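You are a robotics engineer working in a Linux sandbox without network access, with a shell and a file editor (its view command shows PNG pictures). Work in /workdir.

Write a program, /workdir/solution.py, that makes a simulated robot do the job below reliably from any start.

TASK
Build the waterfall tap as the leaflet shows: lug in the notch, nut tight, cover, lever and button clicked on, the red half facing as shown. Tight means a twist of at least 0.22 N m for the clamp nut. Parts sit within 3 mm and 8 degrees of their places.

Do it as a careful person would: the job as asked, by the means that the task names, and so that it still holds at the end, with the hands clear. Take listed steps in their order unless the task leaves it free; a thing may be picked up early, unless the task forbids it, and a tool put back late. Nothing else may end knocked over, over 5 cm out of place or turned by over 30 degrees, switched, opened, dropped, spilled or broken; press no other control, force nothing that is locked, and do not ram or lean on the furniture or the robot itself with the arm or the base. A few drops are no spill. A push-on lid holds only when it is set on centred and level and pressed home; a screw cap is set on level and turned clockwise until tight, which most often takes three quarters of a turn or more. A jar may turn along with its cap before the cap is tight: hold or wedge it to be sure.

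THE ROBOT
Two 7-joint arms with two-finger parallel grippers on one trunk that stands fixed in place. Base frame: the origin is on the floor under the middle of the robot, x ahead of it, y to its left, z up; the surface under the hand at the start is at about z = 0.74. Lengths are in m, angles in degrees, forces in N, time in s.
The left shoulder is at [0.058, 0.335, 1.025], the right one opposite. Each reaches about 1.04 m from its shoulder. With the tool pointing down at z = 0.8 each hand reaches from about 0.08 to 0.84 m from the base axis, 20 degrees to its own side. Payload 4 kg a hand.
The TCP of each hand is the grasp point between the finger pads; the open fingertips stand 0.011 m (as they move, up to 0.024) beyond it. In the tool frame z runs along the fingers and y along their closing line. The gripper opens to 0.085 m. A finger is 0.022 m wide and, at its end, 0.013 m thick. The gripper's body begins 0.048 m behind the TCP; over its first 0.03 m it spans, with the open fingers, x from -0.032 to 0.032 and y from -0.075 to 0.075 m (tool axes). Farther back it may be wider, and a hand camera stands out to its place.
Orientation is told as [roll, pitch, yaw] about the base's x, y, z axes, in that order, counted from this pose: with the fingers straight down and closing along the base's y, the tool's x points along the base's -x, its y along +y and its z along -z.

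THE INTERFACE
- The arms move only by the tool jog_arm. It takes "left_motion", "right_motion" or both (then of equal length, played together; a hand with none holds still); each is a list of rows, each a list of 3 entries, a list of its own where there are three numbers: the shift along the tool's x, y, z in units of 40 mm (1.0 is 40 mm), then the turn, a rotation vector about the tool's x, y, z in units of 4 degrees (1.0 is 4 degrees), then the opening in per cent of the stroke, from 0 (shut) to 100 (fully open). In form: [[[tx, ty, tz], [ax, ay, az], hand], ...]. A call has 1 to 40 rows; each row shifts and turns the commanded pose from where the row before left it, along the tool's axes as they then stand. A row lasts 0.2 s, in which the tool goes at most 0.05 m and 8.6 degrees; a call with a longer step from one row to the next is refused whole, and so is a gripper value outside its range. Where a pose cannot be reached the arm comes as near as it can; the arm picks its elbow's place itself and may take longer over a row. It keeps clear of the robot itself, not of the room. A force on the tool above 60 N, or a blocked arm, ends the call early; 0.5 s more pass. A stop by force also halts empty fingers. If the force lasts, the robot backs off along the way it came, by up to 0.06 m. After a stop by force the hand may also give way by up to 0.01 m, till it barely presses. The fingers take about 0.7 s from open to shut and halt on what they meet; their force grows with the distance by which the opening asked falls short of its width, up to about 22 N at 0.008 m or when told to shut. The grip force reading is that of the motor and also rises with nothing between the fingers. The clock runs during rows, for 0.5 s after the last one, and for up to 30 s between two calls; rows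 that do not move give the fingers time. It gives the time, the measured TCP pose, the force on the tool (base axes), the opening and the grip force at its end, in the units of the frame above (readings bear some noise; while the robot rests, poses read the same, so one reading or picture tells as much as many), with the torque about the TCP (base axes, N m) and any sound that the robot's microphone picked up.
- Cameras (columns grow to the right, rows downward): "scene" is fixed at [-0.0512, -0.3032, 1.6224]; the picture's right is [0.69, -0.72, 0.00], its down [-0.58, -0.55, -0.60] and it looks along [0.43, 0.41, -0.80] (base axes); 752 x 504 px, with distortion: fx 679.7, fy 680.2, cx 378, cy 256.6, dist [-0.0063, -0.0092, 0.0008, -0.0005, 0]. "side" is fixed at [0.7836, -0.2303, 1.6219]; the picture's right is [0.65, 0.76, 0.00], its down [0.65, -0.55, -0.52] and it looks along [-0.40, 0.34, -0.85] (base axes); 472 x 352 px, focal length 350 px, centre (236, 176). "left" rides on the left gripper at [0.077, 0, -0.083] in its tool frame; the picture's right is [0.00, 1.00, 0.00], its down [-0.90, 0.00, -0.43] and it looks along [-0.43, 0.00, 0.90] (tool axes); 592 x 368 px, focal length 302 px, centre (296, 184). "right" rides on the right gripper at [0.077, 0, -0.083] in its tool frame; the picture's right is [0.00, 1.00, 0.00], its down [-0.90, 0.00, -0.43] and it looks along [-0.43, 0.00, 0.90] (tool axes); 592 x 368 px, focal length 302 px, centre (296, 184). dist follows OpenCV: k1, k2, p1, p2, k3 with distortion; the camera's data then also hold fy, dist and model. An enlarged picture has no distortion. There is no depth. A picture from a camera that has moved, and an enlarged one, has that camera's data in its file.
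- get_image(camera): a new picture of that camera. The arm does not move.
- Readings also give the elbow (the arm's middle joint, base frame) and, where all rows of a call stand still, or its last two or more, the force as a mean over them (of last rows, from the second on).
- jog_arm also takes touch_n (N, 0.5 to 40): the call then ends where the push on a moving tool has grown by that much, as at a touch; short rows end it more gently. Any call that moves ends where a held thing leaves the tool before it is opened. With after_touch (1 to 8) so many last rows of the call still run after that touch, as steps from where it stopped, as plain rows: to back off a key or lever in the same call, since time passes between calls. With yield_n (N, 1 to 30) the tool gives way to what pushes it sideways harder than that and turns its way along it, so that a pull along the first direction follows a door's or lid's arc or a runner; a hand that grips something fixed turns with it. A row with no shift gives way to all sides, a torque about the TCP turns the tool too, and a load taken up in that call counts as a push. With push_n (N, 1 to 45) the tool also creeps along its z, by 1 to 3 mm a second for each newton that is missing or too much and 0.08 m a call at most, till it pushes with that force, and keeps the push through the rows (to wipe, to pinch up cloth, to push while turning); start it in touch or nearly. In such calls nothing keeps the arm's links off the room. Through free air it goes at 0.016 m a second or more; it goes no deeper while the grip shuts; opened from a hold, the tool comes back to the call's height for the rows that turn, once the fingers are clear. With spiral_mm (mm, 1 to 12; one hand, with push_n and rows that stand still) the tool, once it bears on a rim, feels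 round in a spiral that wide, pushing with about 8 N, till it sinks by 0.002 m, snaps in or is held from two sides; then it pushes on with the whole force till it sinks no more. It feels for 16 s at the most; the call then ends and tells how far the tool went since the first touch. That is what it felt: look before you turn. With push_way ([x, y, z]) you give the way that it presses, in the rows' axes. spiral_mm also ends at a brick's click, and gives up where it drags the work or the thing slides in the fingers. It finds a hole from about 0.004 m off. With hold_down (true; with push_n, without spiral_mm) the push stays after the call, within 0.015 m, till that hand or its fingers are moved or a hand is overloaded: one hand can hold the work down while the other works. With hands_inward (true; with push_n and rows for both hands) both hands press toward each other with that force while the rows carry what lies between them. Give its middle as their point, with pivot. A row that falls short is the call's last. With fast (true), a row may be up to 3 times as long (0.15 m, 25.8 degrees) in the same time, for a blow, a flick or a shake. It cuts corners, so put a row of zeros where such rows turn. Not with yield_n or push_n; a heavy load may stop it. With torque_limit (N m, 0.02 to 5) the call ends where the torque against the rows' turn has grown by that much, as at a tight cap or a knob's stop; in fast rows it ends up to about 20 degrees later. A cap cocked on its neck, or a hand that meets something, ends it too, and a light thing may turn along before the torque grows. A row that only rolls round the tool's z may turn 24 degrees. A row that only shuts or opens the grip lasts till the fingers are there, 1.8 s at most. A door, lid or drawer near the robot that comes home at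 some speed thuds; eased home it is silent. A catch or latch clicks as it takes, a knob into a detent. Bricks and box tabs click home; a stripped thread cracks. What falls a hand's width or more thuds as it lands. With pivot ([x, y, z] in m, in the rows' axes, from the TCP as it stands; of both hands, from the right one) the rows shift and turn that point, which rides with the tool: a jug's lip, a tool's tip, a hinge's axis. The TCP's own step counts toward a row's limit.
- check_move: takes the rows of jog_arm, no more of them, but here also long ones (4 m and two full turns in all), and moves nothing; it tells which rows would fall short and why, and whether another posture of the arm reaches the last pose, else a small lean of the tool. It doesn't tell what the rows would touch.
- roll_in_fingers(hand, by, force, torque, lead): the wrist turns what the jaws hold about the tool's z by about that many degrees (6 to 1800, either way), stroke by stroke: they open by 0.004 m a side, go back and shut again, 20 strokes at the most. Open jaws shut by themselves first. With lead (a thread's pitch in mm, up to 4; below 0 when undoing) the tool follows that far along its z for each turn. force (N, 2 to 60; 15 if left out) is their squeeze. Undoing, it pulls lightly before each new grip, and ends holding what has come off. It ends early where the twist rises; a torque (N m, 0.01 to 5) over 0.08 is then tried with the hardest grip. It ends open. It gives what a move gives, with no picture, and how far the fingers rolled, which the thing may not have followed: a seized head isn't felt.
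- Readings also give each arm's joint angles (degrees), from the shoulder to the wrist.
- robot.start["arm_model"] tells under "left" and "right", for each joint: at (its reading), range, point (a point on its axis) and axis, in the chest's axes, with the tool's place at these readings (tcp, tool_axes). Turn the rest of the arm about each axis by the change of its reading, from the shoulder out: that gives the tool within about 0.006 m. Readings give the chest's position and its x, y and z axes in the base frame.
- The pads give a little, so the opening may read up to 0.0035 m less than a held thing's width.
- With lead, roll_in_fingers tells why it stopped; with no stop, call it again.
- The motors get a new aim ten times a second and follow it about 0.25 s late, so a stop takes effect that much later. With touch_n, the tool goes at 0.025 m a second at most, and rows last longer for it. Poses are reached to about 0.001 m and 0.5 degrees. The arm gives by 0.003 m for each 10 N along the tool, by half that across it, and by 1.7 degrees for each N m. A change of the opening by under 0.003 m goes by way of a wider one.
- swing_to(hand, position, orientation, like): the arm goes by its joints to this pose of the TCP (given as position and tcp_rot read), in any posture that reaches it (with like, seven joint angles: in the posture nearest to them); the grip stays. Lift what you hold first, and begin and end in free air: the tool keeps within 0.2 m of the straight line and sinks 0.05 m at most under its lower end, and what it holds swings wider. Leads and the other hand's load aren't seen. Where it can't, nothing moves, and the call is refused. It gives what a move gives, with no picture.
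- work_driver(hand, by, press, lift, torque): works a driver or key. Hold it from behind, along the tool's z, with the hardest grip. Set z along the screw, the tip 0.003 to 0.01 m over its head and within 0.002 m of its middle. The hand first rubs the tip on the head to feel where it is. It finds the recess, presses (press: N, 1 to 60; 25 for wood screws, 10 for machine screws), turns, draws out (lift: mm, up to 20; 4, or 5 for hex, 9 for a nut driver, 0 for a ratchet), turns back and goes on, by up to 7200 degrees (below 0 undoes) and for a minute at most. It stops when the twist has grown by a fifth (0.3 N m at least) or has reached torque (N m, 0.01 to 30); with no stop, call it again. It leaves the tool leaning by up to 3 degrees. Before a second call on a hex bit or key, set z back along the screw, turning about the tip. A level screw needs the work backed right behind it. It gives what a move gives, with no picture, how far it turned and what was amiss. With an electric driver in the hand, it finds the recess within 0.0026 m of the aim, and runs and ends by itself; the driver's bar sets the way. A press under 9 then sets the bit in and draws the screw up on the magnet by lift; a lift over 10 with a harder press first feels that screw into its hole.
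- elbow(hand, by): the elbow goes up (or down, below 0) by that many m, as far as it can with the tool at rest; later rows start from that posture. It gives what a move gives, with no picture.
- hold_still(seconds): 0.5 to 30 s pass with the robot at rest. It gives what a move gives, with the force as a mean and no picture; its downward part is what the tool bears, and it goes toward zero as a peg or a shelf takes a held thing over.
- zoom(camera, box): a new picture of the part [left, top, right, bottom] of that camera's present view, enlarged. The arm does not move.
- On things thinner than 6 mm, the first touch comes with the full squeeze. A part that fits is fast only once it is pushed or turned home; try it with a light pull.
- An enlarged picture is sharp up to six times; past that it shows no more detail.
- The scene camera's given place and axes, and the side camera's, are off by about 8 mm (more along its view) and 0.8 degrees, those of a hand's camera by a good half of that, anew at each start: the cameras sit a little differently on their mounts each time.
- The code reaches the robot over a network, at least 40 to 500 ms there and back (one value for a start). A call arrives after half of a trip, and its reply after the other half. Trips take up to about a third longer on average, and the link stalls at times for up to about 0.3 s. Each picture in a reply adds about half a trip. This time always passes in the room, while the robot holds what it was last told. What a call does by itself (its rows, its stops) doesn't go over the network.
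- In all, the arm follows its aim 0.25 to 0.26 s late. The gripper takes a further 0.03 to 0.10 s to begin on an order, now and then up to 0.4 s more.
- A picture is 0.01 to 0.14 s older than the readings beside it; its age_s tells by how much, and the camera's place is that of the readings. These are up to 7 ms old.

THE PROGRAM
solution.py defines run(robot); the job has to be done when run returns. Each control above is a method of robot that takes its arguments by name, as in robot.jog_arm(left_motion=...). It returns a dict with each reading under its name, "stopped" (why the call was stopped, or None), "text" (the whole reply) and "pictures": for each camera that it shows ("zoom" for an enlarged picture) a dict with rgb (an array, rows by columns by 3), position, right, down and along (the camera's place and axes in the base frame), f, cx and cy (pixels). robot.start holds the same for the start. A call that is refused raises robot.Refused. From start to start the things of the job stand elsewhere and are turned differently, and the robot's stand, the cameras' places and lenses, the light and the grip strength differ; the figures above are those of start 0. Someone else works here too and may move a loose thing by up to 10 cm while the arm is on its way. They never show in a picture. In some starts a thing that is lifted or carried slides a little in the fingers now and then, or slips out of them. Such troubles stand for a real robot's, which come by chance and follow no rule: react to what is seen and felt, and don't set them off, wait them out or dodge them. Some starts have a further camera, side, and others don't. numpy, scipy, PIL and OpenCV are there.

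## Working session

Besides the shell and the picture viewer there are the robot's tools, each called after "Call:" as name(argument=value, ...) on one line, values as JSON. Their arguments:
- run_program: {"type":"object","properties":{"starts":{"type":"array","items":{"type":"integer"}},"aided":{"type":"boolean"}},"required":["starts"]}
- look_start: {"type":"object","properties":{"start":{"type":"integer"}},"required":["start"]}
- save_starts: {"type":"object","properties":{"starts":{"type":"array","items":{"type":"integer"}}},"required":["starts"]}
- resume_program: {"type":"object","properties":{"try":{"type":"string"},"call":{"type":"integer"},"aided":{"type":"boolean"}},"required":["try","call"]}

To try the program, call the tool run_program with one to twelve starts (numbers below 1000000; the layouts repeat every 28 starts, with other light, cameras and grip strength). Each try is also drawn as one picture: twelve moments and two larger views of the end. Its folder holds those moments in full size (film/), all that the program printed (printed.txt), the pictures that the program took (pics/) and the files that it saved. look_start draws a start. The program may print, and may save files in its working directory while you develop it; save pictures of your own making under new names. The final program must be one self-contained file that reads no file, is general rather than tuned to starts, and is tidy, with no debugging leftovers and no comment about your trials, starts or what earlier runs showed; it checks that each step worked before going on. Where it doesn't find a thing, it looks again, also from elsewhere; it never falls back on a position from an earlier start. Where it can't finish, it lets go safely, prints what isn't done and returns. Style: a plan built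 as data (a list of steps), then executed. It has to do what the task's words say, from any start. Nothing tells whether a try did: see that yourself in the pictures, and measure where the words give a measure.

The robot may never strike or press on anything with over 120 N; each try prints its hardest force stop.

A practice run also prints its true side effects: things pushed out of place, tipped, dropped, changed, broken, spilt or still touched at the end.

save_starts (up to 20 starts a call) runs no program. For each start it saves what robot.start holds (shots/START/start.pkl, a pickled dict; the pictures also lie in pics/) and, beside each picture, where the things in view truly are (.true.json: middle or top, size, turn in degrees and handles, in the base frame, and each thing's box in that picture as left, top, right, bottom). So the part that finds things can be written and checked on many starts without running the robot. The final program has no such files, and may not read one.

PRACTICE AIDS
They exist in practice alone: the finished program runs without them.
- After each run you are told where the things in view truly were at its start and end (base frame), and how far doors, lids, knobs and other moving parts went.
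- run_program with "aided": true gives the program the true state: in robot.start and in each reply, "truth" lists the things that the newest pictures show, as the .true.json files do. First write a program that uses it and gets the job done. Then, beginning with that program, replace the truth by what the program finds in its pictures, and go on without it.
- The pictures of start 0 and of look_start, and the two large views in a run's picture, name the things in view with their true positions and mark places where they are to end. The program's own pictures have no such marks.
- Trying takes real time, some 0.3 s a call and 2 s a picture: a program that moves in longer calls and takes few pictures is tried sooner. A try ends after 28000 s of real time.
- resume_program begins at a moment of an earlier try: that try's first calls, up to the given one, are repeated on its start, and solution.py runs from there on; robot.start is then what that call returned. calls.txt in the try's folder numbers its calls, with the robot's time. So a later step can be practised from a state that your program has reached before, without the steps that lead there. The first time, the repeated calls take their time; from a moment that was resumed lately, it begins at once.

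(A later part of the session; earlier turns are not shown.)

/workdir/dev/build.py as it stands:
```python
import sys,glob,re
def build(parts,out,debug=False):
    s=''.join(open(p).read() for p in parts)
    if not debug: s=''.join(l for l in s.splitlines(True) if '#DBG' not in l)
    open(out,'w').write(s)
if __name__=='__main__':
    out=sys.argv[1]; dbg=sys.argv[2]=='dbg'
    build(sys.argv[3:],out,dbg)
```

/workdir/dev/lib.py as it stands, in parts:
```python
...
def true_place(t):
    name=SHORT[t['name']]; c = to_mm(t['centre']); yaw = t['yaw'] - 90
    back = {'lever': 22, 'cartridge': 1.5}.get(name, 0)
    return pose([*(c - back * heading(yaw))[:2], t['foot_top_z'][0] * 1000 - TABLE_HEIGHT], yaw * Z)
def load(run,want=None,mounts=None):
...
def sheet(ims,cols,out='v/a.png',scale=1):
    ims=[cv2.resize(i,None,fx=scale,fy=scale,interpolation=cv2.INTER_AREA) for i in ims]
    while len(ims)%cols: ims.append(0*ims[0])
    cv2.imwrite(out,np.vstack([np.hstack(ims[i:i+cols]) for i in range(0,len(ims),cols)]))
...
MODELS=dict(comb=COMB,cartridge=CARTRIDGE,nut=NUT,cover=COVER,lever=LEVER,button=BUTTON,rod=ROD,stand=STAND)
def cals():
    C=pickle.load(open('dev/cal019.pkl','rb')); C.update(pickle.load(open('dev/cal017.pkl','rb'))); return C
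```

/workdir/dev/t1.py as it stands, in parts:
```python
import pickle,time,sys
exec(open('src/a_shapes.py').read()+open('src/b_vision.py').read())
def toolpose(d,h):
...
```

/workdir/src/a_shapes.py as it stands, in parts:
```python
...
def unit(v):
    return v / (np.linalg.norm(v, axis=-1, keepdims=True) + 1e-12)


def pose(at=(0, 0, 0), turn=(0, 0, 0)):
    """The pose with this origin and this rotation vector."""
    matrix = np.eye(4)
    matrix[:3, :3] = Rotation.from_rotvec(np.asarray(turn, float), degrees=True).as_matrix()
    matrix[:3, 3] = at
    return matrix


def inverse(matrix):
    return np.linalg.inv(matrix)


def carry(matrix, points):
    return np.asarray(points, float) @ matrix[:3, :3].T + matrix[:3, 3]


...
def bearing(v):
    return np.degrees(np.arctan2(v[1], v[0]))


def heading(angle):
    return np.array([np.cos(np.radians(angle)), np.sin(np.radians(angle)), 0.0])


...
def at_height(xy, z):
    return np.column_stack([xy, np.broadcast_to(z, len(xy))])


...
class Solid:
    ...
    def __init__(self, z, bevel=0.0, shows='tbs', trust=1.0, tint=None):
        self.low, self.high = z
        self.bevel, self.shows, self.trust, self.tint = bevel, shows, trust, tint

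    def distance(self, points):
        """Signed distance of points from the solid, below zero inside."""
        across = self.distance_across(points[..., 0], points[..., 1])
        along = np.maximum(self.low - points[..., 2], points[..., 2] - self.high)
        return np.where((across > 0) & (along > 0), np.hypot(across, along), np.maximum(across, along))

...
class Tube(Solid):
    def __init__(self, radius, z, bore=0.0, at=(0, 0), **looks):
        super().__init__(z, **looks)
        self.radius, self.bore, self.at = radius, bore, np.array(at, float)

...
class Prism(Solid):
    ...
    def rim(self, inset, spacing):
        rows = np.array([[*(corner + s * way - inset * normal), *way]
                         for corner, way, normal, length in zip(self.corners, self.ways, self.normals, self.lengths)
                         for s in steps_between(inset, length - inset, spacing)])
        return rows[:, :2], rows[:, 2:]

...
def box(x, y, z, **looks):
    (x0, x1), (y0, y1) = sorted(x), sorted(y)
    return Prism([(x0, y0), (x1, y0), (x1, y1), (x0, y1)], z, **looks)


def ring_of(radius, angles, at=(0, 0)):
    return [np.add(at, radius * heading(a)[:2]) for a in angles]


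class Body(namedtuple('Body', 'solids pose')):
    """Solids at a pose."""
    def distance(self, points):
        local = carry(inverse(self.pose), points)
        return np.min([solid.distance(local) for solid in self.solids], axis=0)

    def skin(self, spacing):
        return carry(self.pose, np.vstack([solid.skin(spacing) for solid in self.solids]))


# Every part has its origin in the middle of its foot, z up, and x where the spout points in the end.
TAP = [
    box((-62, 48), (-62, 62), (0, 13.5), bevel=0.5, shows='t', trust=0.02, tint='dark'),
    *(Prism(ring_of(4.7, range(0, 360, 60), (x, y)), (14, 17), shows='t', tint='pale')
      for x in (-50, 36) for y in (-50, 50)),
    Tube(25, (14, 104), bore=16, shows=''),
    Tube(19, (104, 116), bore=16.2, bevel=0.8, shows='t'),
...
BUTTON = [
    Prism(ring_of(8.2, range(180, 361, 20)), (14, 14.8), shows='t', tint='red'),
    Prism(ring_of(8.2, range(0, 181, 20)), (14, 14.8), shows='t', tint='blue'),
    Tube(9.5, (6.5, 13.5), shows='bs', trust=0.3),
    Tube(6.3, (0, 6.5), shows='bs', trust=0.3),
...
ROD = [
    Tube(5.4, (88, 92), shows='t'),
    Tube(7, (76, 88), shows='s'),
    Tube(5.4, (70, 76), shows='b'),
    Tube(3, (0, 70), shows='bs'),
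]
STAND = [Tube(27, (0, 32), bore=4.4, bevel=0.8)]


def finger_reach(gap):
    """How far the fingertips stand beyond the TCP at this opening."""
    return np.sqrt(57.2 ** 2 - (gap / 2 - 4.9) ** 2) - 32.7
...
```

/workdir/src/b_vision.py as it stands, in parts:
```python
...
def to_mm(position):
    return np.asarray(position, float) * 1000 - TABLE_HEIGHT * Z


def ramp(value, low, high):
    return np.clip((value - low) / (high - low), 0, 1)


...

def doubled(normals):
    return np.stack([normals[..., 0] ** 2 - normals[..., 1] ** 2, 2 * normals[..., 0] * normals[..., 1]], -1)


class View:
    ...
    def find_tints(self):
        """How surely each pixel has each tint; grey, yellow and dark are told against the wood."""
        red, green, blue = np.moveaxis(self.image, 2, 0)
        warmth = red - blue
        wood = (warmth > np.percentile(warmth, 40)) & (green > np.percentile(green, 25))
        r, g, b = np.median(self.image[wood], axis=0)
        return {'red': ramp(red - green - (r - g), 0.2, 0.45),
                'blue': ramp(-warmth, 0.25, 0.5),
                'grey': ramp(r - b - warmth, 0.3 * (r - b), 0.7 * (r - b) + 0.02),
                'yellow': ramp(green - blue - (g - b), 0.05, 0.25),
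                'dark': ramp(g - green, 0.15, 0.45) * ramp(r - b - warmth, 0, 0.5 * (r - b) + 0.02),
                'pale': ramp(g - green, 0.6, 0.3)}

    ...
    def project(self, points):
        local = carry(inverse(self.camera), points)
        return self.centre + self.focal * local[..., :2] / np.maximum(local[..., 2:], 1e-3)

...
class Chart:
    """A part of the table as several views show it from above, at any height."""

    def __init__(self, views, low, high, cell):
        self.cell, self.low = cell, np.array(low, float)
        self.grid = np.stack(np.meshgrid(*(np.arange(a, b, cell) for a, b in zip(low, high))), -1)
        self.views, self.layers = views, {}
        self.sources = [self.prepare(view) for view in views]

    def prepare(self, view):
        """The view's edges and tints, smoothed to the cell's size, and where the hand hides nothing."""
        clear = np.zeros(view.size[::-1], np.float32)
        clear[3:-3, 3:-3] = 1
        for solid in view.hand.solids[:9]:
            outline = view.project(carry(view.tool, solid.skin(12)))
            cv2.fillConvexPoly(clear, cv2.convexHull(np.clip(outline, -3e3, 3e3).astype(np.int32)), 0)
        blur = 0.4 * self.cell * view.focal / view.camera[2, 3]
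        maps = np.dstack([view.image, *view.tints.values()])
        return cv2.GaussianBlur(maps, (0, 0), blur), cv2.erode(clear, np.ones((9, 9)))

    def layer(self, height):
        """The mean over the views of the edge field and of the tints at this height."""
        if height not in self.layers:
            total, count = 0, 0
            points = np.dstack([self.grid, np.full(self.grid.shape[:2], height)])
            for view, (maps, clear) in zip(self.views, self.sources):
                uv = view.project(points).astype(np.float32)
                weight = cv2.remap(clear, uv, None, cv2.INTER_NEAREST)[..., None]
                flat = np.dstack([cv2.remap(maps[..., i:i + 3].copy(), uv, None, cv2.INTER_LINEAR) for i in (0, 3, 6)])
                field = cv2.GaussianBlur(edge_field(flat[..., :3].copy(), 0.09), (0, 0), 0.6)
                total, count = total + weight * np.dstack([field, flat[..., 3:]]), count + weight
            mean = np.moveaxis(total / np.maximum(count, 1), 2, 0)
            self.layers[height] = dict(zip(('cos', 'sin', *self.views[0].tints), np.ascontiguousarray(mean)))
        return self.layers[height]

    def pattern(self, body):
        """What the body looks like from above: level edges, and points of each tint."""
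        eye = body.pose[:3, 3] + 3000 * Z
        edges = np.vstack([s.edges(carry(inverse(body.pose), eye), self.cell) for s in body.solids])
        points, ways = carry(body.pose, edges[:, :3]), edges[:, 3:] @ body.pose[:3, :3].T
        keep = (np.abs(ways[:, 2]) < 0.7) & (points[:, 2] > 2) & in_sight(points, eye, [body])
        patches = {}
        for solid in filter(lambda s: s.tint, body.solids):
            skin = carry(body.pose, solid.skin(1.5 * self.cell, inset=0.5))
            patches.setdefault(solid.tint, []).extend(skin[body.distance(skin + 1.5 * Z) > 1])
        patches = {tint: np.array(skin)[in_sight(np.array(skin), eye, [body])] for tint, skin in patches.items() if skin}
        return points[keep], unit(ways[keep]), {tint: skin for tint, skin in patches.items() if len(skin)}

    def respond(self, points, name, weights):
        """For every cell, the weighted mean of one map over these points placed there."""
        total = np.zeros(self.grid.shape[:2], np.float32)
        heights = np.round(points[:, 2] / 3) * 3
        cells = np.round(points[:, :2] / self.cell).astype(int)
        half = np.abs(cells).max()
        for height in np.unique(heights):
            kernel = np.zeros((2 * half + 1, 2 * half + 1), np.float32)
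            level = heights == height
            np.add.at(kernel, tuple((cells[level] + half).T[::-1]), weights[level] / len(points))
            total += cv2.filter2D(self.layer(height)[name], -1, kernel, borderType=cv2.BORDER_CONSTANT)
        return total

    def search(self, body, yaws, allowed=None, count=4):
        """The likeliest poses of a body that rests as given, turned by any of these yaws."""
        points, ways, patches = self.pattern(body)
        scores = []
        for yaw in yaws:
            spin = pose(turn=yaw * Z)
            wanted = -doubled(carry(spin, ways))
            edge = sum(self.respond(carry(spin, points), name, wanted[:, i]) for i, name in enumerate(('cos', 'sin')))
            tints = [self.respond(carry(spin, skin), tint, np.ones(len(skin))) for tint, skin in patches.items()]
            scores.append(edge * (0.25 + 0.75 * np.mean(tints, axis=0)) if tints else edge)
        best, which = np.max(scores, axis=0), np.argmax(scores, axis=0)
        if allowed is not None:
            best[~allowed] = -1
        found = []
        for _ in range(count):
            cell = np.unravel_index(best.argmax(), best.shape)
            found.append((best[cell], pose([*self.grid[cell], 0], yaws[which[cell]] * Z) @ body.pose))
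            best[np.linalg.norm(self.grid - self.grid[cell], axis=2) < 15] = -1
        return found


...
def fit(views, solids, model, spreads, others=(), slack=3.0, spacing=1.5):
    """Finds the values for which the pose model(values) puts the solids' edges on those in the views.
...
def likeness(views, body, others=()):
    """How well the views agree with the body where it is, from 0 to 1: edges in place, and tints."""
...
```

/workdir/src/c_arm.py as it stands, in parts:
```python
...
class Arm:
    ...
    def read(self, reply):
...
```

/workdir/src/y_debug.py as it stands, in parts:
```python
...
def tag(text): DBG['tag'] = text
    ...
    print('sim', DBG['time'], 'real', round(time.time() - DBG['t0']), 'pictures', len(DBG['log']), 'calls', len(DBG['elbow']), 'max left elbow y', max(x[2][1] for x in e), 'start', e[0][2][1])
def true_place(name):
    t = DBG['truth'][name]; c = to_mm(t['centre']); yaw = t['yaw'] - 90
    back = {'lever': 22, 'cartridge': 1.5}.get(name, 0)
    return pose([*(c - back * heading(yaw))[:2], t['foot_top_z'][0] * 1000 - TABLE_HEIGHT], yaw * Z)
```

```bash
cd /workdir; python3 - <<'E'
s=open('src/a_shapes.py').read()
s=s.replace('''STAND = [Tube(27, (0, 32), bore=4.4, bevel=0.8)]
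''','''STAND = [Tube(27, (0, 32), bore=4.4, bevel=0.8)]
LEAFLET_FOOT = [box((0, 14), (-210, 210), (0, 4), shows='t', tint='grey')]
LEAFLET = [box((0, 6), (-225, 225), (0, 315))]
LEAFLET_LEAN = 32.0
''')
s=s.replace('''    def skin(self, spacing):
        return carry(self.pose, np.vstack([solid.skin(spacing) for solid in self.solids]))
''','''    def skin(self, spacing):
        return carry(self.pose, np.vstack([solid.skin(spacing) for solid in self.solids]))

    def ball(self):
        """The middle and the radius of a ball round the body."""
        skin = self.skin(4)
        middle = (skin.min(0) + skin.max(0)) / 2
        return middle, np.linalg.norm(skin - middle, axis=1).max()
''')
open('src/a_shapes.py','w').write(s)
s=open('src/b_vision.py').read()
s=s.replace('''    def __init__(self, views, low, high, cell):
        self.cell, self.low = cell, np.array(low, float)
''','''    def __init__(self, views, low, high, cell, screens=()):
        """What lies behind the hand or one of the screens in a view doesn't count."""
        self.cell, self.screens = cell, screens
''')
s=s.replace('''        """The view's edges and tints, smoothed to the cell's size, and where the hand hides nothing."""''','''        """The view's colours and tints, smoothed to the cell's size, and where nothing hides the table."""''')
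s=s.replace('''        for solid in view.hand.solids[:9]:
            outline = view.project(carry(view.tool, solid.skin(12)))
            cv2.fillConvexPoly(clear, cv2.convexHull(np.clip(outline, -3e3, 3e3).astype(np.int32)), 0)
''','''        for body in [Body(view.hand.solids[:9], view.tool), *self.screens]:
            for solid in body.solids:
                outline = view.project(carry(body.pose, solid.skin(12)))
                cv2.fillConvexPoly(clear, cv2.convexHull(np.clip(outline, -3e3, 3e3).astype(np.int32)), 0)
''')
s=s.replace("cv2.erode(clear, np.ones((9, 9)))","cv2.erode(clear, np.ones((3, 3)))")
s=s.replace('''    def search(self, body, yaws, allowed=None, count=4):
        """The likeliest poses of a body that rests as given, turned by any of these yaws."""''','''    def search(self, body, yaws, allowed=None, count=1):
        """The likeliest poses, with their scores, of a body that rests as given, turned by any of these yaws."""''')
open('src/b_vision.py','w').write(s)
E
cat > dev/p6.py <<'E'
exec(open('dev/lib.py').read())
C=cals()
YAWS=dict(nut=[0],lever=range(0,360,8),stand=[0],cover=[0],cartridge=range(0,360,30),button=range(0,360,30),comb=range(0,180,12))
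def one(r):
    T,M=C[r]; D,V,M=load(r,lambda t:t!='cal',M); t0=time.time(); tr=D['truth']; tap=Body(TAP,T)
    S=[v for v in V if v.tag=='survey']
    ch=Chart(S,T[:2,3]-(220,430),T[:2,3]+(340,430),2.0,[Body(TAP[5:],T)]); o=r[5:]+' '
    G=np.dstack([ch.grid,0*ch.grid[...,0]])
    loc=carry(inverse(T),G)
    (s,F),=ch.search(Body(LEAFLET_FOOT,pose()),np.arange(-24,25,1.5),loc[...,0]<-70)
    l=carry(inverse(F),G); allowed=~((l[...,0]>-5)&(abs(l[...,1])<260))&(Body(TAP[:1],T).distance(G+5*Z)>3)
    o2=''
    for k,y in YAWS.items():
        f=ch.search(Body(MODELS[k],pose()),np.array(y),allowed,count=4); P=true_place(tr[k])
        d=[np.linalg.norm(Q[:2,3]-P[:2,3]) for s,Q in f]; i=int(np.argmin(d))
        bad=[s for (s,Q),dd in zip(f,d) if dd>6]
        o+=f" {k[:3]} {f[i][0] if d[i]<6 else 0:.2f}/{bad[0]:.2f}{'!' if i or d[0]>6 else ''}"
        allowed&=Body(MODELS[k],P).distance(np.dstack([ch.grid,0*ch.grid[...,0]+{'lever':20}.get(k,10)]))>5
        W=[v for v in V if v.tag.startswith('rod' if k=='stand' else k)]
        fine=Chart(W,P[:2,3]-(70,70),P[:2,3]+(70,70),0.8,[Body(TAP[5:],T)])
        (s,Q),=fine.search(Body(MODELS[k],pose()),np.arange(0,360,10) if len(y)>1 else [0],np.linalg.norm(fine.grid-P[:2,3],axis=2)<15)
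        oth=[tap]+([Body(ROD,true_place(tr['rod']))] if k=='stand' else [])
        Q=fit(W,MODELS[k],lambda x:pose([x[0],x[1],0])@Q@pose(turn=x[2]*Z),[3,3,8],oth,slack=2)
        e=(bearing(Q[:3,0])-bearing(P[:3,0])+180)%360-180
        if k=='comb': e=(e+90)%180-90
        o2+=f" {k[:3]} {likeness(W,Body(MODELS[k],Q),oth):.2f} {np.linalg.norm(Q[:2,3]-P[:2,3]):.1f}"+(f'({e:.0f})' if len(y)>1 else '')
    print(o,'|',o2,round(time.time()-t0),flush=True)
from multiprocessing import Pool
cv2.setNumThreads(1)
Pool(2).map(one,list(C),1)
E
export OMP_NUM_THREADS=1 OPENBLAS_NUM_THREADS=1; python3 dev/p6.py
```

```text
019_start1  nut 0.76/0.38 lev 0.23/0.17 sta 0.34/0.24 cov 0.32/0.22 car 0.15/0.07 but 0.16/0.10 com 0.33/0.26 |  nut 0.93 0.6 lev 0.64 0.8(-0) sta 0.86 0.7 cov 0.64 0.4 car 0.70 0.5(-0) but 0.79 0.5(-0) com 0.60 0.4(2) 50
019_start4  nut 0.71/0.35 lev 0.30/0.16 sta 0.37/0.24 cov 0.45/0.18 car 0.21/0.14 but 0.23/0.10 com 0.40/0.45! |  nut 0.95 0.8 lev 0.55 0.5(-4) sta 0.90 0.7 cov 0.72 0.1 car 0.71 0.5(0) but 0.87 0.4(0) com 0.71 1.0(-0) 50
019_start5  nut 0.69/0.41 lev 0.36/0.15 sta 0.47/0.31 cov 0.27/0.17 car 0.16/0.15 but 0.18/0.10 com 0.34/0.32 |  nut 0.94 0.7 lev 0.66 0.7(-0) sta 0.90 0.5 cov 0.59 0.4 car 0.71 0.7(0) but 0.70 0.4(-1) com 0.63 0.6(1) 43
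019_start6  nut 0.79/0.33 lev 0.43/0.15 sta 0.46/0.25 cov 0.31/0.31! car 0.22/0.10 but 0.32/0.10 com 0.41/0.28 |  nut 0.96 0.3 lev 0.68 0.6(-0) sta 0.92 0.7 cov 0.76 0.8 car 0.76 0.7(0) but 0.68 0.5(1) com 0.80 0.9(-0) 43
019_start9  nut 0.75/0.37 lev 0.38/0.15 sta 0.46/0.32 cov 0.32/0.17 car 0.18/0.11 but 0.18/0.11 com 0.38/0.28 |  nut 0.95 0.2 lev 0.70 0.5(-1) sta 0.89 0.5 cov 0.72 0.5 car 0.78 0.4(1) but 0.72 0.6(0) com 0.64 0.3(1) 46
019_start11  nut 0.73/0.36 lev 0.37/0.13 sta 0.39/0.28 cov 0.43/0.19 car 0.14/0.09 but 0.18/0.10 com 0.35/0.30 |  nut 0.94 0.9 lev 0.70 0.5(0) sta 0.87 0.5 cov 0.71 0.6 car 0.76 0.6(0) but 0.70 0.2(-6) com 0.68 0.8(0) 46
019_start12  nut 0.67/0.36 lev 0.36/0.23 sta 0.42/0.31 cov 0.38/0.20 car 0.16/0.15 but 0.23/0.08 com 0.37/0.41! |  nut 0.94 0.3 lev 0.71 0.5(-0) sta 0.84 0.5 cov 0.71 0.6 car 0.80 0.8(0) but 0.70 0.9(-0) com 0.61 0.3(1) 38
019_start13  nut 0.73/0.38 lev 0.37/0.12 sta 0.41/0.25 cov 0.31/0.17 car 0.21/0.10 but 0.28/0.11 com 0.36/0.24 |  nut 0.94 0.8 lev 0.65 0.5(1) sta 0.89 1.2 cov 0.63 0.3 car 0.70 1.0(-0) but 0.60 0.2(-0) com 0.61 0.4(1) 38
019_start16  nut 0.71/0.40 lev 0.38/0.14 sta 0.49/0.26 cov 0.29/0.20 car 0.16/0.06 but 0.10/0.09 com 0.36/0.21 |  nut 0.95 0.6 lev 0.67 0.4(-1) sta 0.86 0.4 cov 0.68 0.4 car 0.76 0.6(1) but 0.85 0.6(-2) com 0.72 0.5(1) 42
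019_start14  nut 0.75/0.36 lev 0.43/0.19 sta 0.46/0.22 cov 0.42/0.19 car 0.24/0.07 but 0.20/0.11 com 0.45/0.35 |  nut 0.95 0.4 lev 0.71 0.5(-0) sta 0.89 0.4 cov 0.73 0.9 car 0.77 0.3(-1) but 0.73 0.9(-6) com 0.69 0.5(1) 43
017_start0  nut 0.71/0.44 lev 0.27/0.15 sta 0.41/0.29 cov 0.33/0.21 car 0.22/0.10 but 0.17/0.08 com 0.42/0.39 |  nut 0.93 0.3 lev 0.48 0.6(-6) sta 0.90 0.7 cov 0.72 0.4 car 0.78 0.6(-2) but 0.51 0.3(0) com 0.71 0.6(0) 46
017_start1  nut 0.67/0.36 lev 0.21/0.15 sta 0.24/0.24! cov 0.29/0.19 car 0.13/0.08 but 0.15/0.10 com 0.29/0.26 |  nut 0.87 0.1 lev 0.57 0.8(-1) sta 0.77 1.7 cov 0.60 1.2 car 0.61 1.4(1) but 0.76 0.6(1) com 0.58 0.6(2) 45
017_start2  nut 0.66/0.35 lev 0.39/0.20 sta 0.47/0.27 cov 0.41/0.17 car 0.18/0.11 but 0.31/0.11 com 0.54/0.41 |  nut 0.96 0.8 lev 0.73 1.1(0) sta 0.89 0.7 cov 0.76 0.8 car 0.77 0.9(1) but 0.84 1.1(-0) com 0.79 0.7(1) 45
017_start3  nut 0.76/0.47 lev 0.38/0.23 sta 0.49/0.35 cov 0.44/0.20 car 0.16/0.13 but 0.19/0.11 com 0.42/0.33 |  nut 0.93 0.8 lev 0.70 0.6(-0) sta 0.87 1.0 cov 0.70 1.0 car 0.77 0.5(-0) but 0.82 0.5(-0) com 0.69 0.3(1) 45
017_start8  nut 0.56/0.37 lev 0.39/0.21 sta 0.40/0.24 cov 0.46/0.21 car 0.15/0.13 but 0.21/0.09 com 0.44/0.41 |  nut 0.91 0.5 lev 0.65 0.5(2) sta 0.85 0.2 cov 0.74 0.5 car 0.73 0.6(1) but 0.74 0.7(0) com 0.71 0.3(1) 43
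017_start7  nut 0.78/0.41 lev 0.34/0.19 sta 0.37/0.25 cov 0.41/0.20 car 0.17/0.11 but 0.23/0.12 com 0.38/0.29 |  nut 0.93 0.5 lev 0.51 0.4(-4) sta 0.88 0.7 cov 0.74 0.1 car 0.75 0.3(1) but 0.76 0.3(1) com 0.71 0.5(0) 44
017_start16  nut 0.72/0.39 lev 0.38/0.14 sta 0.47/0.26 cov 0.30/0.20 car 0.17/0.07 but 0.08/0.09! com 0.36/0.20 |  nut 0.95 0.7 lev 0.67 0.5(-1) sta 0.86 0.6 cov 0.67 0.7 car 0.76 0.8(1) but 0.87 0.7(-2) com 0.71 0.5(0) 44
017_start10  nut 0.77/0.38 lev 0.33/0.18 sta 0.44/0.24 cov 0.47/0.15 car 0.14/0.14 but 0.22/0.10 com 0.43/0.38 |  nut 0.94 0.2 lev 0.68 1.3(3) sta 0.84 0.7 cov 0.75 0.8 car 0.75 0.3(0) but 0.81 0.1(-0) com 0.70 0.7(0) 45
017_start17  nut 0.73/0.37 lev 0.32/0.12 sta 0.52/0.28 cov 0.20/0.20 car 0.20/0.08 but 0.17/0.11 com 0.40/0.26 |  nut 0.93 0.6 lev 0.63 0.3(-0) sta 0.90 0.4 cov 0.59 0.4 car 0.68 1.0(2) but 0.75 0.4(-0) com 0.65 0.3(1) 45
017_start19  nut 0.68/0.36 lev 0.31/0.16 sta 0.44/0.25 cov 0.34/0.15 car 0.14/0.10 but 0.18/0.11 com 0.47/0.24 |  nut 0.96 0.3 lev 0.55 0.9(4) sta 0.88 0.5 cov 0.75 0.7 car 0.73 0.5(0) but 0.73 1.3(0) com 0.64 0.6(0) 46
017_start22  nut 0.80/0.38 lev 0.38/0.25 sta 0.54/0.28 cov 0.31/0.19 car 0.29/0.13 but 0.26/0.10 com 0.41/0.37 |  nut 0.93 0.3 lev 0.74 0.3(-0) sta 0.88 1.1 cov 0.74 0.5 car 0.79 0.3(0) but 0.73 1.0(-4) com 0.66 0.9(0) 45
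017_start23  nut 0.73/0.45 lev 0.32/0.18 sta 0.42/0.24 cov 0.37/0.19 car 0.13/0.09 but 0.17/0.11 com 0.36/0.38! |  nut 0.93 0.5 lev 0.64 0.6(1) sta 0.84 1.0 cov 0.62 0.4 car 0.74 0.9(-0) but 0.70 0.7(0) com 0.65 0.4(0) 44
```

```bash
cd /workdir; python3 - <<'E'
s=open('src/a_shapes.py').read()
s=s.replace('''    Prism(ring_of(8.2, range(180, 361, 20)), (14, 14.8), shows='t', tint='red'),
    Prism(ring_of(8.2, range(0, 181, 20)), (14, 14.8), shows='t', tint='blue'),
''','''    Prism(ring_of(8, range(180, 361, 30)), (14, 14.8), shows='', tint='red'),
    Prism(ring_of(8, range(0, 181, 30)), (14, 14.8), shows='', tint='blue'),
    box((-7.5, 7.5), (-0.01, 0.01), (14, 14.8), shows='t'),
    Tube(8.2, (13.5, 14.8), shows='t'),
''')
s=s.replace("STAND = [Tube(27, (0, 32), bore=4.4, bevel=0.8)]","STAND = [Tube(27, (0, 32), bore=4.4, bevel=0.8, tint='brown')]")
s=s.replace('''        rows = np.array([[*(corner + s * way - inset * normal), *way]
                         for corner, way, normal, length in zip(self.corners, self.ways, self.normals, self.lengths)
''','''        rows = np.array([[*(corner + s * way - inset * normal), *way]
                         for corner, way, normal, length in zip(self.corners, self.ways, self.normals, self.lengths)
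                         if length > 1
''')
open('src/a_shapes.py','w').write(s)
s=open('src/b_vision.py').read()
s=s.replace('''        """How surely each pixel has each tint; grey, yellow and dark are told against the wood."""''','''        """How surely each pixel has each tint, most of them told against the colour of the table."""''')
s=s.replace('''                'blue': ramp(-warmth, 0.25, 0.5),
''','''                'brown': ramp(red - green - (r - g), 0.02, 0.12),
                'blue': ramp(-warmth, 0.25, 0.5),
''')
s=s.replace('''                flat = np.dstack([cv2.remap(maps[..., i:i + 3].copy(), uv, None, cv2.INTER_LINEAR) for i in (0, 3, 6)])
''','''                flat = cv2.remap(maps, uv, None, cv2.INTER_LINEAR)
''')
s=s.replace('''        """What the body looks like from above: level edges, and points of each tint."""''','''        """What the body looks like from above: level edges, points of each tint, and the table round it."""''')
s=s.replace('''        return points[keep], unit(ways[keep]), {tint: skin for tint, skin in patches.items() if len(skin)}
''','''        outline = cv2.convexHull(body.skin(4)[:, :2].astype(np.float32))[:, 0]
        around = at_height(np.vstack([outline + 9 * heading(angle)[:2] for angle in range(0, 360, 30)]), 0)
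        around = around[[cv2.pointPolygonTest(outline, tuple(p[:2]), True) < -7 for p in around]]
        return points[keep], unit(ways[keep]), {tint: skin for tint, skin in patches.items() if len(skin)}, around
''')
s=s.replace('''        points, ways, patches = self.pattern(body)
''','''        points, ways, patches, around = self.pattern(body)
''')
s=s.replace('''    def respond(self, points, name, weights):
        """For every cell, the weighted mean of one map over these points placed there."""
        total = np.zeros(self.grid.shape[:2], np.float32)
''','''    def respond(self, points, name, weights=1.0):
        """For every cell, the weighted mean of one map over these points placed there."""
        total = np.zeros(self.grid.shape[:2], np.float32)
        weights = np.broadcast_to(weights, len(points))
''')
s=s.replace('''            tints = [self.respond(carry(spin, skin), tint, np.ones(len(skin))) for tint, skin in patches.items()]
            scores.append(edge * (0.25 + 0.75 * np.mean(tints, axis=0)) if tints else edge)
''','''            tints = [self.respond(carry(spin, skin), tint) for tint, skin in patches.items()]
            alone = 1 - 0.8 * self.respond(carry(spin, around), 'grey')
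            scores.append(edge * alone * (0.25 + 0.75 * np.mean(tints, axis=0) if tints else 1))
''')
open('src/b_vision.py','w').write(s)
s=open('dev/p6.py').read()
s=s.replace("np.arange(0,360,10) if len(y)>1","np.arange(0,360,4 if k=='lever' else 10) if len(y)>1")
s=s.replace("    print(o,'|',o2,","    print(o,'|',o2,").replace("(s,F),=ch.search(Body(LEAFLET_FOOT,pose()),np.arange(-24,25,1.5),loc[...,0]<-70)","""(s,F),=ch.search(Body(LEAFLET_FOOT,pose()),np.arange(-24,25,1.5),loc[...,0]<-70)
    t=tr['leaflet']; Ft=pose(to_mm(t['centre'])*[1,1,0],(t['yaw']+90)*Z)@pose(-96.5*X); E=inverse(Ft)@F; o+=f'leaf {s:.2f} {E[:2,3].round()}'""")
s=s.replace("        e=(bearing(Q","""        for k2,y2 in YAWS.items():
            if k2==k or r[5:8]!='019': continue
            (s,Q2),=fine.search(Body(MODELS[k2],pose()),np.arange(0,360,10) if len(y2)>1 else [0],np.linalg.norm(fine.grid-P[:2,3],axis=2)<(45 if k=='lever' else 15))
            Q2=fit(W,MODELS[k2],lambda x:pose([x[0],x[1],0])@Q2@pose(turn=x[2]*Z),[3,3,8],[tap],slack=2)
            X2[k2,k]=likeness(W,Body(MODELS[k2],Q2),[tap])
        e=(bearing(Q""").replace("    o2=''","    o2=''; X2={}").replace("flush=True)","flush=True); return X2").replace("Pool(2).map(one,list(C),1)","""R=[x for x in Pool(2).map(one,[list(C)[i] for i in (0,1,2,3,6,9,10,11,14,16,18,21)],1) if x]
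for k2 in YAWS: print('model',k2,{k:round(max(x[k2,k] for x in R),2) for k in YAWS if k!=k2})""")
open('dev/p6.py','w').write(s)
E
export OMP_NUM_THREADS=1 OPENBLAS_NUM_THREADS=1; timeout 570 python3 dev/p6.py
```

```text
019_start1 leaf 0.30 [1. 2.] nut 0.76/0.33 lev 0.21/0.16 sta 0.28/0.12 cov 0.31/0.22 car 0.13/0.07 but 0.17/0.08 com 0.31/0.21 |  nut 0.93 0.6 lev 0.64 0.8(-0) sta 0.75 0.7 cov 0.64 0.4 car 0.70 0.5(-0) but 0.78 0.5(0) com 0.60 0.4(2) 174
019_start4 leaf 0.28 [2. 3.] nut 0.71/0.30 lev 0.29/0.14 sta 0.32/0.08 cov 0.41/0.18 car 0.18/0.10 but 0.22/0.09 com 0.38/0.33 |  nut 0.95 0.8 lev 0.69 0.4(-0) sta 0.81 0.7 cov 0.72 0.1 car 0.71 0.5(0) but 0.88 0.4(0) com 0.71 1.0(-0) 175
019_start5 leaf 0.22 [2. 5.] nut 0.69/0.39 lev 0.32/0.13 sta 0.31/0.09 cov 0.26/0.17 car 0.13/0.13! but 0.16/0.09 com 0.31/0.27 |  nut 0.94 0.7 lev 0.66 0.7(-0) sta 0.76 0.5 cov 0.59 0.4 car 0.71 0.7(0) but 0.72 0.4(-1) com 0.63 0.6(1) 162
019_start6 leaf 0.28 [ 2. -9.] nut 0.77/0.29 lev 0.36/0.13 sta 0.41/0.11 cov 0.29/0.30! car 0.19/0.06 but 0.29/0.08 com 0.36/0.20 |  nut 0.96 0.3 lev 0.68 0.6(-0) sta 0.80 0.7 cov 0.76 0.8 car 0.76 0.7(0) but 0.71 0.5(-0) com 0.80 0.9(-0) 165
019_start16 leaf 0.25 [1. 3.] nut 0.69/0.37 lev 0.36/0.14 sta 0.43/0.19 cov 0.27/0.19 car 0.14/0.06 but 0.11/0.09 com 0.33/0.20 |  nut 0.95 0.6 lev 0.67 0.4(-0) sta 0.70 0.4 cov 0.68 0.4 car 0.76 0.6(1) but 0.84 0.6(-3) com 0.72 0.5(1) 167
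019_start12 leaf 0.26 [ 0. -4.] nut 0.67/0.33 lev 0.33/0.21 sta 0.31/0.11 cov 0.37/0.18 car 0.14/0.12 but 0.22/0.07 com 0.35/0.34 |  nut 0.94 0.3 lev 0.71 0.5(-0) sta 0.75 0.5 cov 0.71 0.6 car 0.80 0.8(0) but 0.73 0.9(-0) com 0.61 0.3(1) 170
017_start0 leaf 0.22 [2. 4.] nut 0.65/0.35 lev 0.24/0.15 sta 0.29/0.10 cov 0.31/0.19 car 0.18/0.08 but 0.17/0.07 com 0.38/0.31 |  nut 0.93 0.3 lev 0.62 0.6(0) sta 0.80 0.7 cov 0.72 0.4 car 0.78 0.6(-2) but 0.53 0.4(0) com 0.71 0.6(0) 55
017_start1 leaf 0.24 [1. 2.] nut 0.67/0.33 lev 0.20/0.13 sta 0.19/0.11 cov 0.28/0.19 car 0.12/0.07 but 0.15/0.08 com 0.27/0.22 |  nut 0.87 0.1 lev 0.58 0.7(-1) sta 0.69 1.7 cov 0.60 1.2 car 0.61 1.4(1) but 0.78 0.6(1) com 0.58 0.6(2) 55
```

```bash
cd /workdir; export OMP_NUM_THREADS=1 OPENBLAS_NUM_THREADS=1; sed -e 's/^R=\[x for x.*/import cProfile; cProfile.run("one(list(C)[10])",sort="tottime")/' -e '/^for k2 in YAWS: print/d' dev/p6.py > dev/p6p.py; python3 dev/p6p.py | head -28 | cut -c1-150
```

```text
017_start0 leaf 0.22 [2. 4.] nut 0.65/0.35 lev 0.24/0.15 sta 0.29/0.10 cov 0.31/0.19 car 0.18/0.08 but 0.17/0.07 com 0.38/0.31 |  nut 0.93 0.3 lev 0.6
         460377 function calls (460375 primitive calls) in 56.706 seconds

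   Ordered by: internal time

   ncalls  tottime  percall  cumtime  percall filename:lineno(function)
     1910   43.549    0.023   43.549    0.023 {filter2D}
    10006    2.094    0.000    2.094    0.000 {method 'reduce' of 'numpy.ufunc' objects}
     3927    1.318    0.000    2.799    0.001 <string>:75(distance)
      536    0.874    0.002    0.874    0.002 {remap}
     3207    0.831    0.000    1.122    0.000 <string>:136(distance_across)
     5454    0.777    0.000    0.785    0.000 <string>:35(carry)
      172    0.713    0.004    0.713    0.004 {GaussianBlur}
      317    0.589    0.002    0.596    0.002 _shape_base_impl.py:676(dstack)
     1578    0.498    0.000    1.056    0.001 <string>:319(project)
     1426    0.454    0.000   48.478    0.034 <string>:415(respond)
     1910    0.404    0.000    3.999    0.002 <string>:384(layer)
     1108    0.378    0.000    0.378    0.000 <string>:109(distance_across)
      138    0.358    0.003    1.898    0.014 <string>:274(edge_field)
      149    0.327    0.002    0.327    0.002 {method 'argmax' of 'numpy.ndarray' objects}
      298    0.201    0.001    3.225    0.011 <string>:351(in_sight)
       15    0.189    0.013   50.151    3.343 <string>:429(search)
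      276    0.158    0.001    0.158    0.001 {Sobel}
       20    0.157    0.008    0.387    0.019 <string>:301(find_tints)
     3516    0.152    0.000    0.203    0.000 <string>:23(pose)
      958    0.148    0.000    0.148    0.000 {method 'copy' of 'numpy.ndarray' objects}
       60    0.128    0.002    0.128    0.002 {method 'partition' of 'numpy.ndarray' objects}
       20    0.128    0.006    0.128    0.006 {imdecode}Traceback (most recent call last):
  File "/workdir/dev/p6p.py", line 36, in <module>
    import cProfile; cProfile.run("one(list(C)[10])",sort="tottime")
                     ~~~~~~~~~~~~^^^^^^^^^^^^^^^^^^^^^^^^^^^^^^^^^^^
    return _pyprofile._Utils(Profile).run(statement, filename, sort)
           ~~~~~~~~~~~~~~~~~~~~~~~~~~~~~~^^^^^^^^^^^^^^^^^^^^^^^^^^^
    self._show(prof, filename, sort)
    ~~~~~~~~~~^^^^^^^^^^^^^^^^^^^^^^
    prof.print_stats(sort)
    ~~~~~~~~~~~~~~~~^^^^^^
    pstats.Stats(self).strip_dirs().sort_stats(*sort).print_stats()
    ~~~~~~~~~~~~~~~~~~~~~~~~~~~~~~~~~~~~~~~~~~~~~~~~~~~~~~~~~~~~~^^
    self.print_line(func)
    ~~~~~~~~~~~~~~~^^^^^^
    print(func_std_string(func), file=self.stream)
    ~~~~~^^^^^^^^^^^^^^^^^^^^^^^^^^^^^^^^^^^^^^^^^
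BrokenPipeError: [Errno 32] Broken pipe
```

```bash
cd /workdir; python3 - <<'E'
s=open('src/b_vision.py').read()
s=s.replace('''    def __init__(self, views, low, high, cell, screens=()):
        """What lies behind the hand or one of the screens in a view doesn't count."""
        self.cell, self.screens = cell, screens
        self.grid = np.stack(np.meshgrid(*(np.arange(a, b, cell) for a, b in zip(low, high))), -1)
''','''    def __init__(self, views, middle, span, margin, cell, screens=()):
        """Things are sought within `span` of the middle and may stand out by `margin`.
        What lies behind the hand or one of the screens in a view doesn't count."""
        self.cell, self.screens, self.border = cell, screens, int(margin / cell) + 2
        halves = [int(half / cell) + self.border for half in np.broadcast_to(span, 2)]
        self.sheet = middle[:2] + cell * np.stack(np.meshgrid(*(np.arange(-n, n + 1) for n in halves)), -1)
        self.grid = self.sheet[self.border:-self.border, self.border:-self.border]
''')
s=s.replace("points = np.dstack([self.grid, np.full(self.grid.shape[:2], height)])","points = np.dstack([self.sheet, np.full(self.sheet.shape[:2], height)])")
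a=s.index("        total = np.zeros(self.grid.shape[:2], np.float32)\n        weights"); b=s.index("    def search(self")
s=s[:a]+'''        rows, columns = self.grid.shape[:2]
        total = np.zeros((rows, columns), np.float32)
        corners = np.clip(np.round(points[:, :2] / self.cell).astype(int) + self.border, 0, 2 * self.border)
        for (x, y), height, weight in zip(corners, np.round(points[:, 2] / 3) * 3, np.resize(weights, len(points)).tolist()):
            total += weight * self.layer(height)[name][y:y + rows, x:x + columns]
        return total / len(points)

'''+s[b:]
s=s.replace('''        return points[keep], unit(ways[keep]), {tint: skin for tint, skin in patches.items() if len(skin)}, around
''','''        patches = {tint: thinned(skin, 40) for tint, skin in patches.items() if len(skin)}
        return points[keep], unit(ways[keep]), patches, thinned(around, 30)
''')
s=s.replace('''def doubled(normals):''','''def thinned(points, count):
    return points[np.random.default_rng(0).permutation(len(points))[:count]]


def doubled(normals):''')
open('src/b_vision.py','w').write(s)
s=open('dev/p6.py').read()
s=s.replace("Chart(S,T[:2,3]-(220,430),T[:2,3]+(340,430),2.0,[Body(TAP[5:],T)])","Chart(S,T[:3,3]+(20,0,0),(240,430),80,2.0,[Body(TAP[5:],T)])")
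s=s.replace("(s,F),=ch.search(Body(LEAFLET_FOOT,pose()),np.arange(-24,25,1.5),loc[...,0]<-70)","(s,F),=Chart(S,T[:3,3]+(210,0,0),(140,220),220,3.0,[Body(TAP[5:],T)]).search(Body(LEAFLET_FOOT,pose()),np.arange(-24,25,1.5))")
s=s.replace("Chart(W,P[:2,3]-(70,70),P[:2,3]+(70,70),0.8,[Body(TAP[5:],T)])","Chart(W,P[:3,3],15 if k!='lever' else 45,78,0.8,[Body(TAP[5:],T)])")
open('dev/p6.py','w').write(s)
E
export OMP_NUM_THREADS=1 OPENBLAS_NUM_THREADS=1; timeout 570 python3 dev/p6.py
```

```text
019_start4 leaf 0.29 [ 2. -0.] nut 0.71/0.31 lev 0.29/0.14 sta 0.31/0.08 cov 0.41/0.19 car 0.18/0.11 but 0.22/0.09 com 0.38/0.33 |  nut 0.95 0.8 lev 0.69 0.4(-0) sta 0.81 0.7 cov 0.72 0.1 car 0.71 0.5(0) but 0.88 0.4(0) com 0.71 1.0(-0) 53
019_start1 leaf 0.29 [ 2. -1.] nut 0.76/0.32 lev 0.21/0.15 sta 0.27/0.12 cov 0.32/0.22 car 0.13/0.07 but 0.17/0.08 com 0.32/0.20 |  nut 0.93 0.6 lev 0.64 0.8(-0) sta 0.75 0.7 cov 0.64 0.4 car 0.70 0.5(-0) but 0.78 0.5(0) com 0.60 0.4(2) 54
019_start5 leaf 0.23 [3. 6.] nut 0.69/0.39 lev 0.31/0.12 sta 0.31/0.10 cov 0.27/0.16 car 0.13/0.13 but 0.16/0.09 com 0.31/0.26 |  nut 0.94 0.7 lev 0.66 0.7(-0) sta 0.77 0.5 cov 0.59 0.4 car 0.71 0.7(0) but 0.72 0.4(-1) com 0.63 0.6(1) 54
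019_start6 leaf 0.30 [  3. -18.] nut 0.76/0.29 lev 0.35/0.14 sta 0.39/0.11 cov 0.28/0.30! car 0.18/0.07 but 0.29/0.08 com 0.35/0.19 |  nut 0.96 0.3 lev 0.68 0.6(-0) sta 0.80 0.7 cov 0.76 0.8 car 0.76 0.7(0) but 0.71 0.5(-0) com 0.80 0.9(-0) 56
019_start12 leaf 0.28 [-0.  5.] nut 0.67/0.33 lev 0.33/0.18 sta 0.31/0.12 cov 0.38/0.18 car 0.14/0.13 but 0.22/0.07 com 0.35/0.33 |  nut 0.94 0.3 lev 0.71 0.5(-0) sta 0.75 0.5 cov 0.71 0.6 car 0.80 0.8(0) but 0.73 0.9(-0) com 0.61 0.3(1) 48
019_start16 leaf 0.26 [ 2. -2.] nut 0.69/0.38 lev 0.35/0.15 sta 0.42/0.19 cov 0.27/0.20 car 0.13/0.06 but 0.11/0.09 com 0.33/0.18 |  nut 0.95 0.6 lev 0.67 0.4(-0) sta 0.69 0.4 cov 0.68 0.4 car 0.76 0.6(1) but 0.84 0.6(-3) com 0.72 0.5(1) 47
017_start0 leaf 0.23 [3. 3.] nut 0.66/0.38 lev 0.23/0.14 sta 0.29/0.09 cov 0.30/0.18 car 0.18/0.08 but 0.17/0.07 com 0.36/0.31 |  nut 0.93 0.3 lev 0.62 0.6(0) sta 0.80 0.7 cov 0.71 0.4 car 0.78 0.6(-1) but 0.53 0.4(0) com 0.71 0.6(0) 18
017_start1 leaf 0.26 [ 2. -1.] nut 0.67/0.33 lev 0.19/0.17 sta 0.19/0.11 cov 0.28/0.19 car 0.11/0.07 but 0.15/0.08 com 0.27/0.18 |  nut 0.87 0.1 lev 0.57 0.8(-1) sta 0.69 1.7 cov 0.60 1.2 car 0.61 1.4(1) but 0.78 0.6(1) com 0.58 0.6(2) 18
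017_start7 leaf 0.37 [2. 6.] nut 0.78/0.35 lev 0.32/0.14 sta 0.31/0.10 cov 0.38/0.19 car 0.14/0.10 but 0.25/0.12 com 0.32/0.24 |  nut 0.93 0.5 lev 0.62 0.4(-1) sta 0.79 0.7 cov 0.74 0.1 car 0.75 0.3(1) but 0.76 0.3(0) com 0.71 0.5(0) 17
017_start10 leaf 0.31 [2. 6.] nut 0.77/0.32 lev 0.30/0.14 sta 0.39/0.11 cov 0.44/0.15 car 0.12/0.13! but 0.21/0.11 com 0.42/0.32 |  nut 0.94 0.2 lev 0.72 1.4(-0) sta 0.75 0.7 cov 0.75 0.8 car 0.75 0.3(0) but 0.85 0.2(1) com 0.70 0.7(0) 15
017_start17 leaf 0.27 [ 2. -4.] nut 0.73/0.35 lev 0.27/0.12 sta 0.42/0.14 cov 0.19/0.18 car 0.18/0.08 but 0.17/0.12 com 0.39/0.26 |  nut 0.93 0.6 lev 0.63 0.3(-0) sta 0.72 0.4 cov 0.59 0.4 car 0.68 1.0(1) but 0.76 0.4(-0) com 0.65 0.3(1) 16
017_start23 leaf 0.24 [ 1. -1.] nut 0.64/0.41 lev 0.29/0.16 sta 0.35/0.11 cov 0.33/0.16 car 0.11/0.05 but 0.16/0.09 com 0.34/0.26 |  nut 0.93 0.5 lev 0.63 0.6(0) sta 0.74 1.0 cov 0.62 0.4 car 0.74 0.9(-0) but 0.70 0.5(0) com 0.65 0.4(0) 16
model nut {'lever': 0.59, 'stand': 0.34, 'cover': 0.66, 'cartridge': 0.34, 'button': 0.22, 'comb': 0.21}
model lever {'nut': 0.18, 'stand': 0.14, 'cover': 0.35, 'cartridge': 0.17, 'button': 0.12, 'comb': 0.13}
model stand {'nut': 0.2, 'lever': 0.17, 'cover': 0.19, 'cartridge': 0.12, 'button': 0.06, 'comb': 0.08}
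model cover {'nut': 0.33, 'lever': 0.37, 'stand': 0.15, 'cartridge': 0.21, 'button': 0.15, 'comb': 0.11}
model cartridge {'nut': 0.16, 'lever': 0.19, 'stand': 0.19, 'cover': 0.16, 'button': 0.1, 'comb': 0.12}
model button {'nut': 0.26, 'lever': 0.22, 'stand': 0.2, 'cover': 0.24, 'cartridge': 0.22, 'comb': 0.21}
model comb {'nut': 0.21, 'lever': 0.33, 'stand': 0.19, 'cover': 0.32, 'cartridge': 0.35, 'button': 0.23}
```

```bash
cd /workdir; sed -i 's/true_place(name)/truth_of(name)/g' src/y_debug.py; export OMP_NUM_THREADS=1 OPENBLAS_NUM_THREADS=1; timeout 500 python3 dev/plan1.py 0,16,8,7 2>&1 | tail -8
```

```text
start0 | com r 2.5 p0 0s | car l 2.2 p0 1s | nut l 2.1 p0 1s | cov r 2.2 p0 1s | lev r 2.0 p0 0s | but r 3.1 p0 1s | rod l 5.0 p0 3s
start16 | com r 4.7 p12 0s | car l 5.1 p12 3s | nut r 3.5 p0 1s | cov r 2.8 p0 1s | lev r 3.4 p0 0s | but r 9.4 p42 6s | rod NONE 8s
start8 | com r 2.6 p0 0s | car l 2.7 p0 1s | nut l 4.2 p12 3s | cov r 2.3 p0 1s | lev r 1.9 p0 0s | but r 6.5 p12 6s | rod r 5.1 p0 5s
start7 | com l 2.6 p0 0s | car l 2.4 p0 1s | nut l 2.2 p0 1s | cov l 3.4 p0 1s | lev r 2.1 p0 1s | but r 6.9 p12 7s | rod l 5.3 p0 4s
```

```bash
cd /workdir; python3 - <<'E'
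s=open('src/d_task.py').read()
s=s.replace('''        self.points = np.vstack([body.skin(12 if body.solids is LEAFLET else 4) for body in bodies])
        self.tree = cKDTree(self.points)
''','''        skins = [body.skin(12 if body.solids is LEAFLET else 4) for body in bodies]
        self.tree = cKDTree(np.vstack(skins))
        self.owners = np.repeat(np.arange(len(bodies)), [len(skin) for skin in skins])
''')
s=s.replace('''        return min(self.tree.query(skin, distance_upper_bound=12)[0].min(), skin[:, 2].min(), 12)
''','''        far, nearest = self.tree.query(skin, distance_upper_bound=14)
        near = far < min(14, far.min() + 4)
        return min(12, skin[:, 2].min(), *(self.bodies[i].distance(skin[near]).min() for i in set(self.owners[nearest[near]])))
''')
open('src/d_task.py','w').write(s)
E
export OMP_NUM_THREADS=1 OPENBLAS_NUM_THREADS=1; timeout 500 python3 dev/plan1.py 0,16,8,7,17,2 2>&1 | tail -8
cat > dev/b.sh <<'E'
cd /workdir; python3 dev/build.py solution.py dbg src/a_shapes.py src/b_vision.py src/c_arm.py src/d_task.py src/y_debug.py && python3 -c "import solution" && wc -l solution.py
E
sh dev/b.sh
```

```text
start0 | com r 2.6 p0 0s | car l 2.2 p0 1s | nut l 2.1 p0 1s | cov r 2.2 p0 1s | lev r 2.0 p0 0s | but r 3.1 p0 1s | rod l 5.0 p0 4s
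start16 | com r 4.7 p12 1s | car l 5.2 p12 5s | nut r 3.5 p0 2s | cov r 2.8 p0 1s | lev r 3.4 p0 0s | button NONE 9s | rod NONE 9s
start8 | com r 2.6 p0 0s | car l 2.7 p0 1s | nut l 4.3 p12 3s | cov r 2.3 p0 1s | lev r 1.9 p0 0s | but r 9.4 p42 10s | rod r 5.1 p0 5s
start17 | com r 2.3 p0 0s | car l 2.6 p0 1s | nut r 2.3 p0 1s | cov r 2.6 p0 1s | lev r 2.3 p0 0s | but r 2.6 p0 1s | rod r 5.2 p0 4s
start7 | com l 2.6 p0 0s | car l 2.4 p0 1s | nut l 2.2 p0 1s | cov l 3.5 p0 1s | lev r 2.1 p0 0s | but r 7.1 p12 7s | rod l 5.4 p12 5s
start2 | com l 5.1 p12 1s | car r 3.3 p0 1s | nut l 2.5 p0 1s | cov l 2.6 p0 1s | lev l 2.5 p0 0s | but r 2.9 p0 1s | rod l 5.2 p0 3s
1221 solution.py
```

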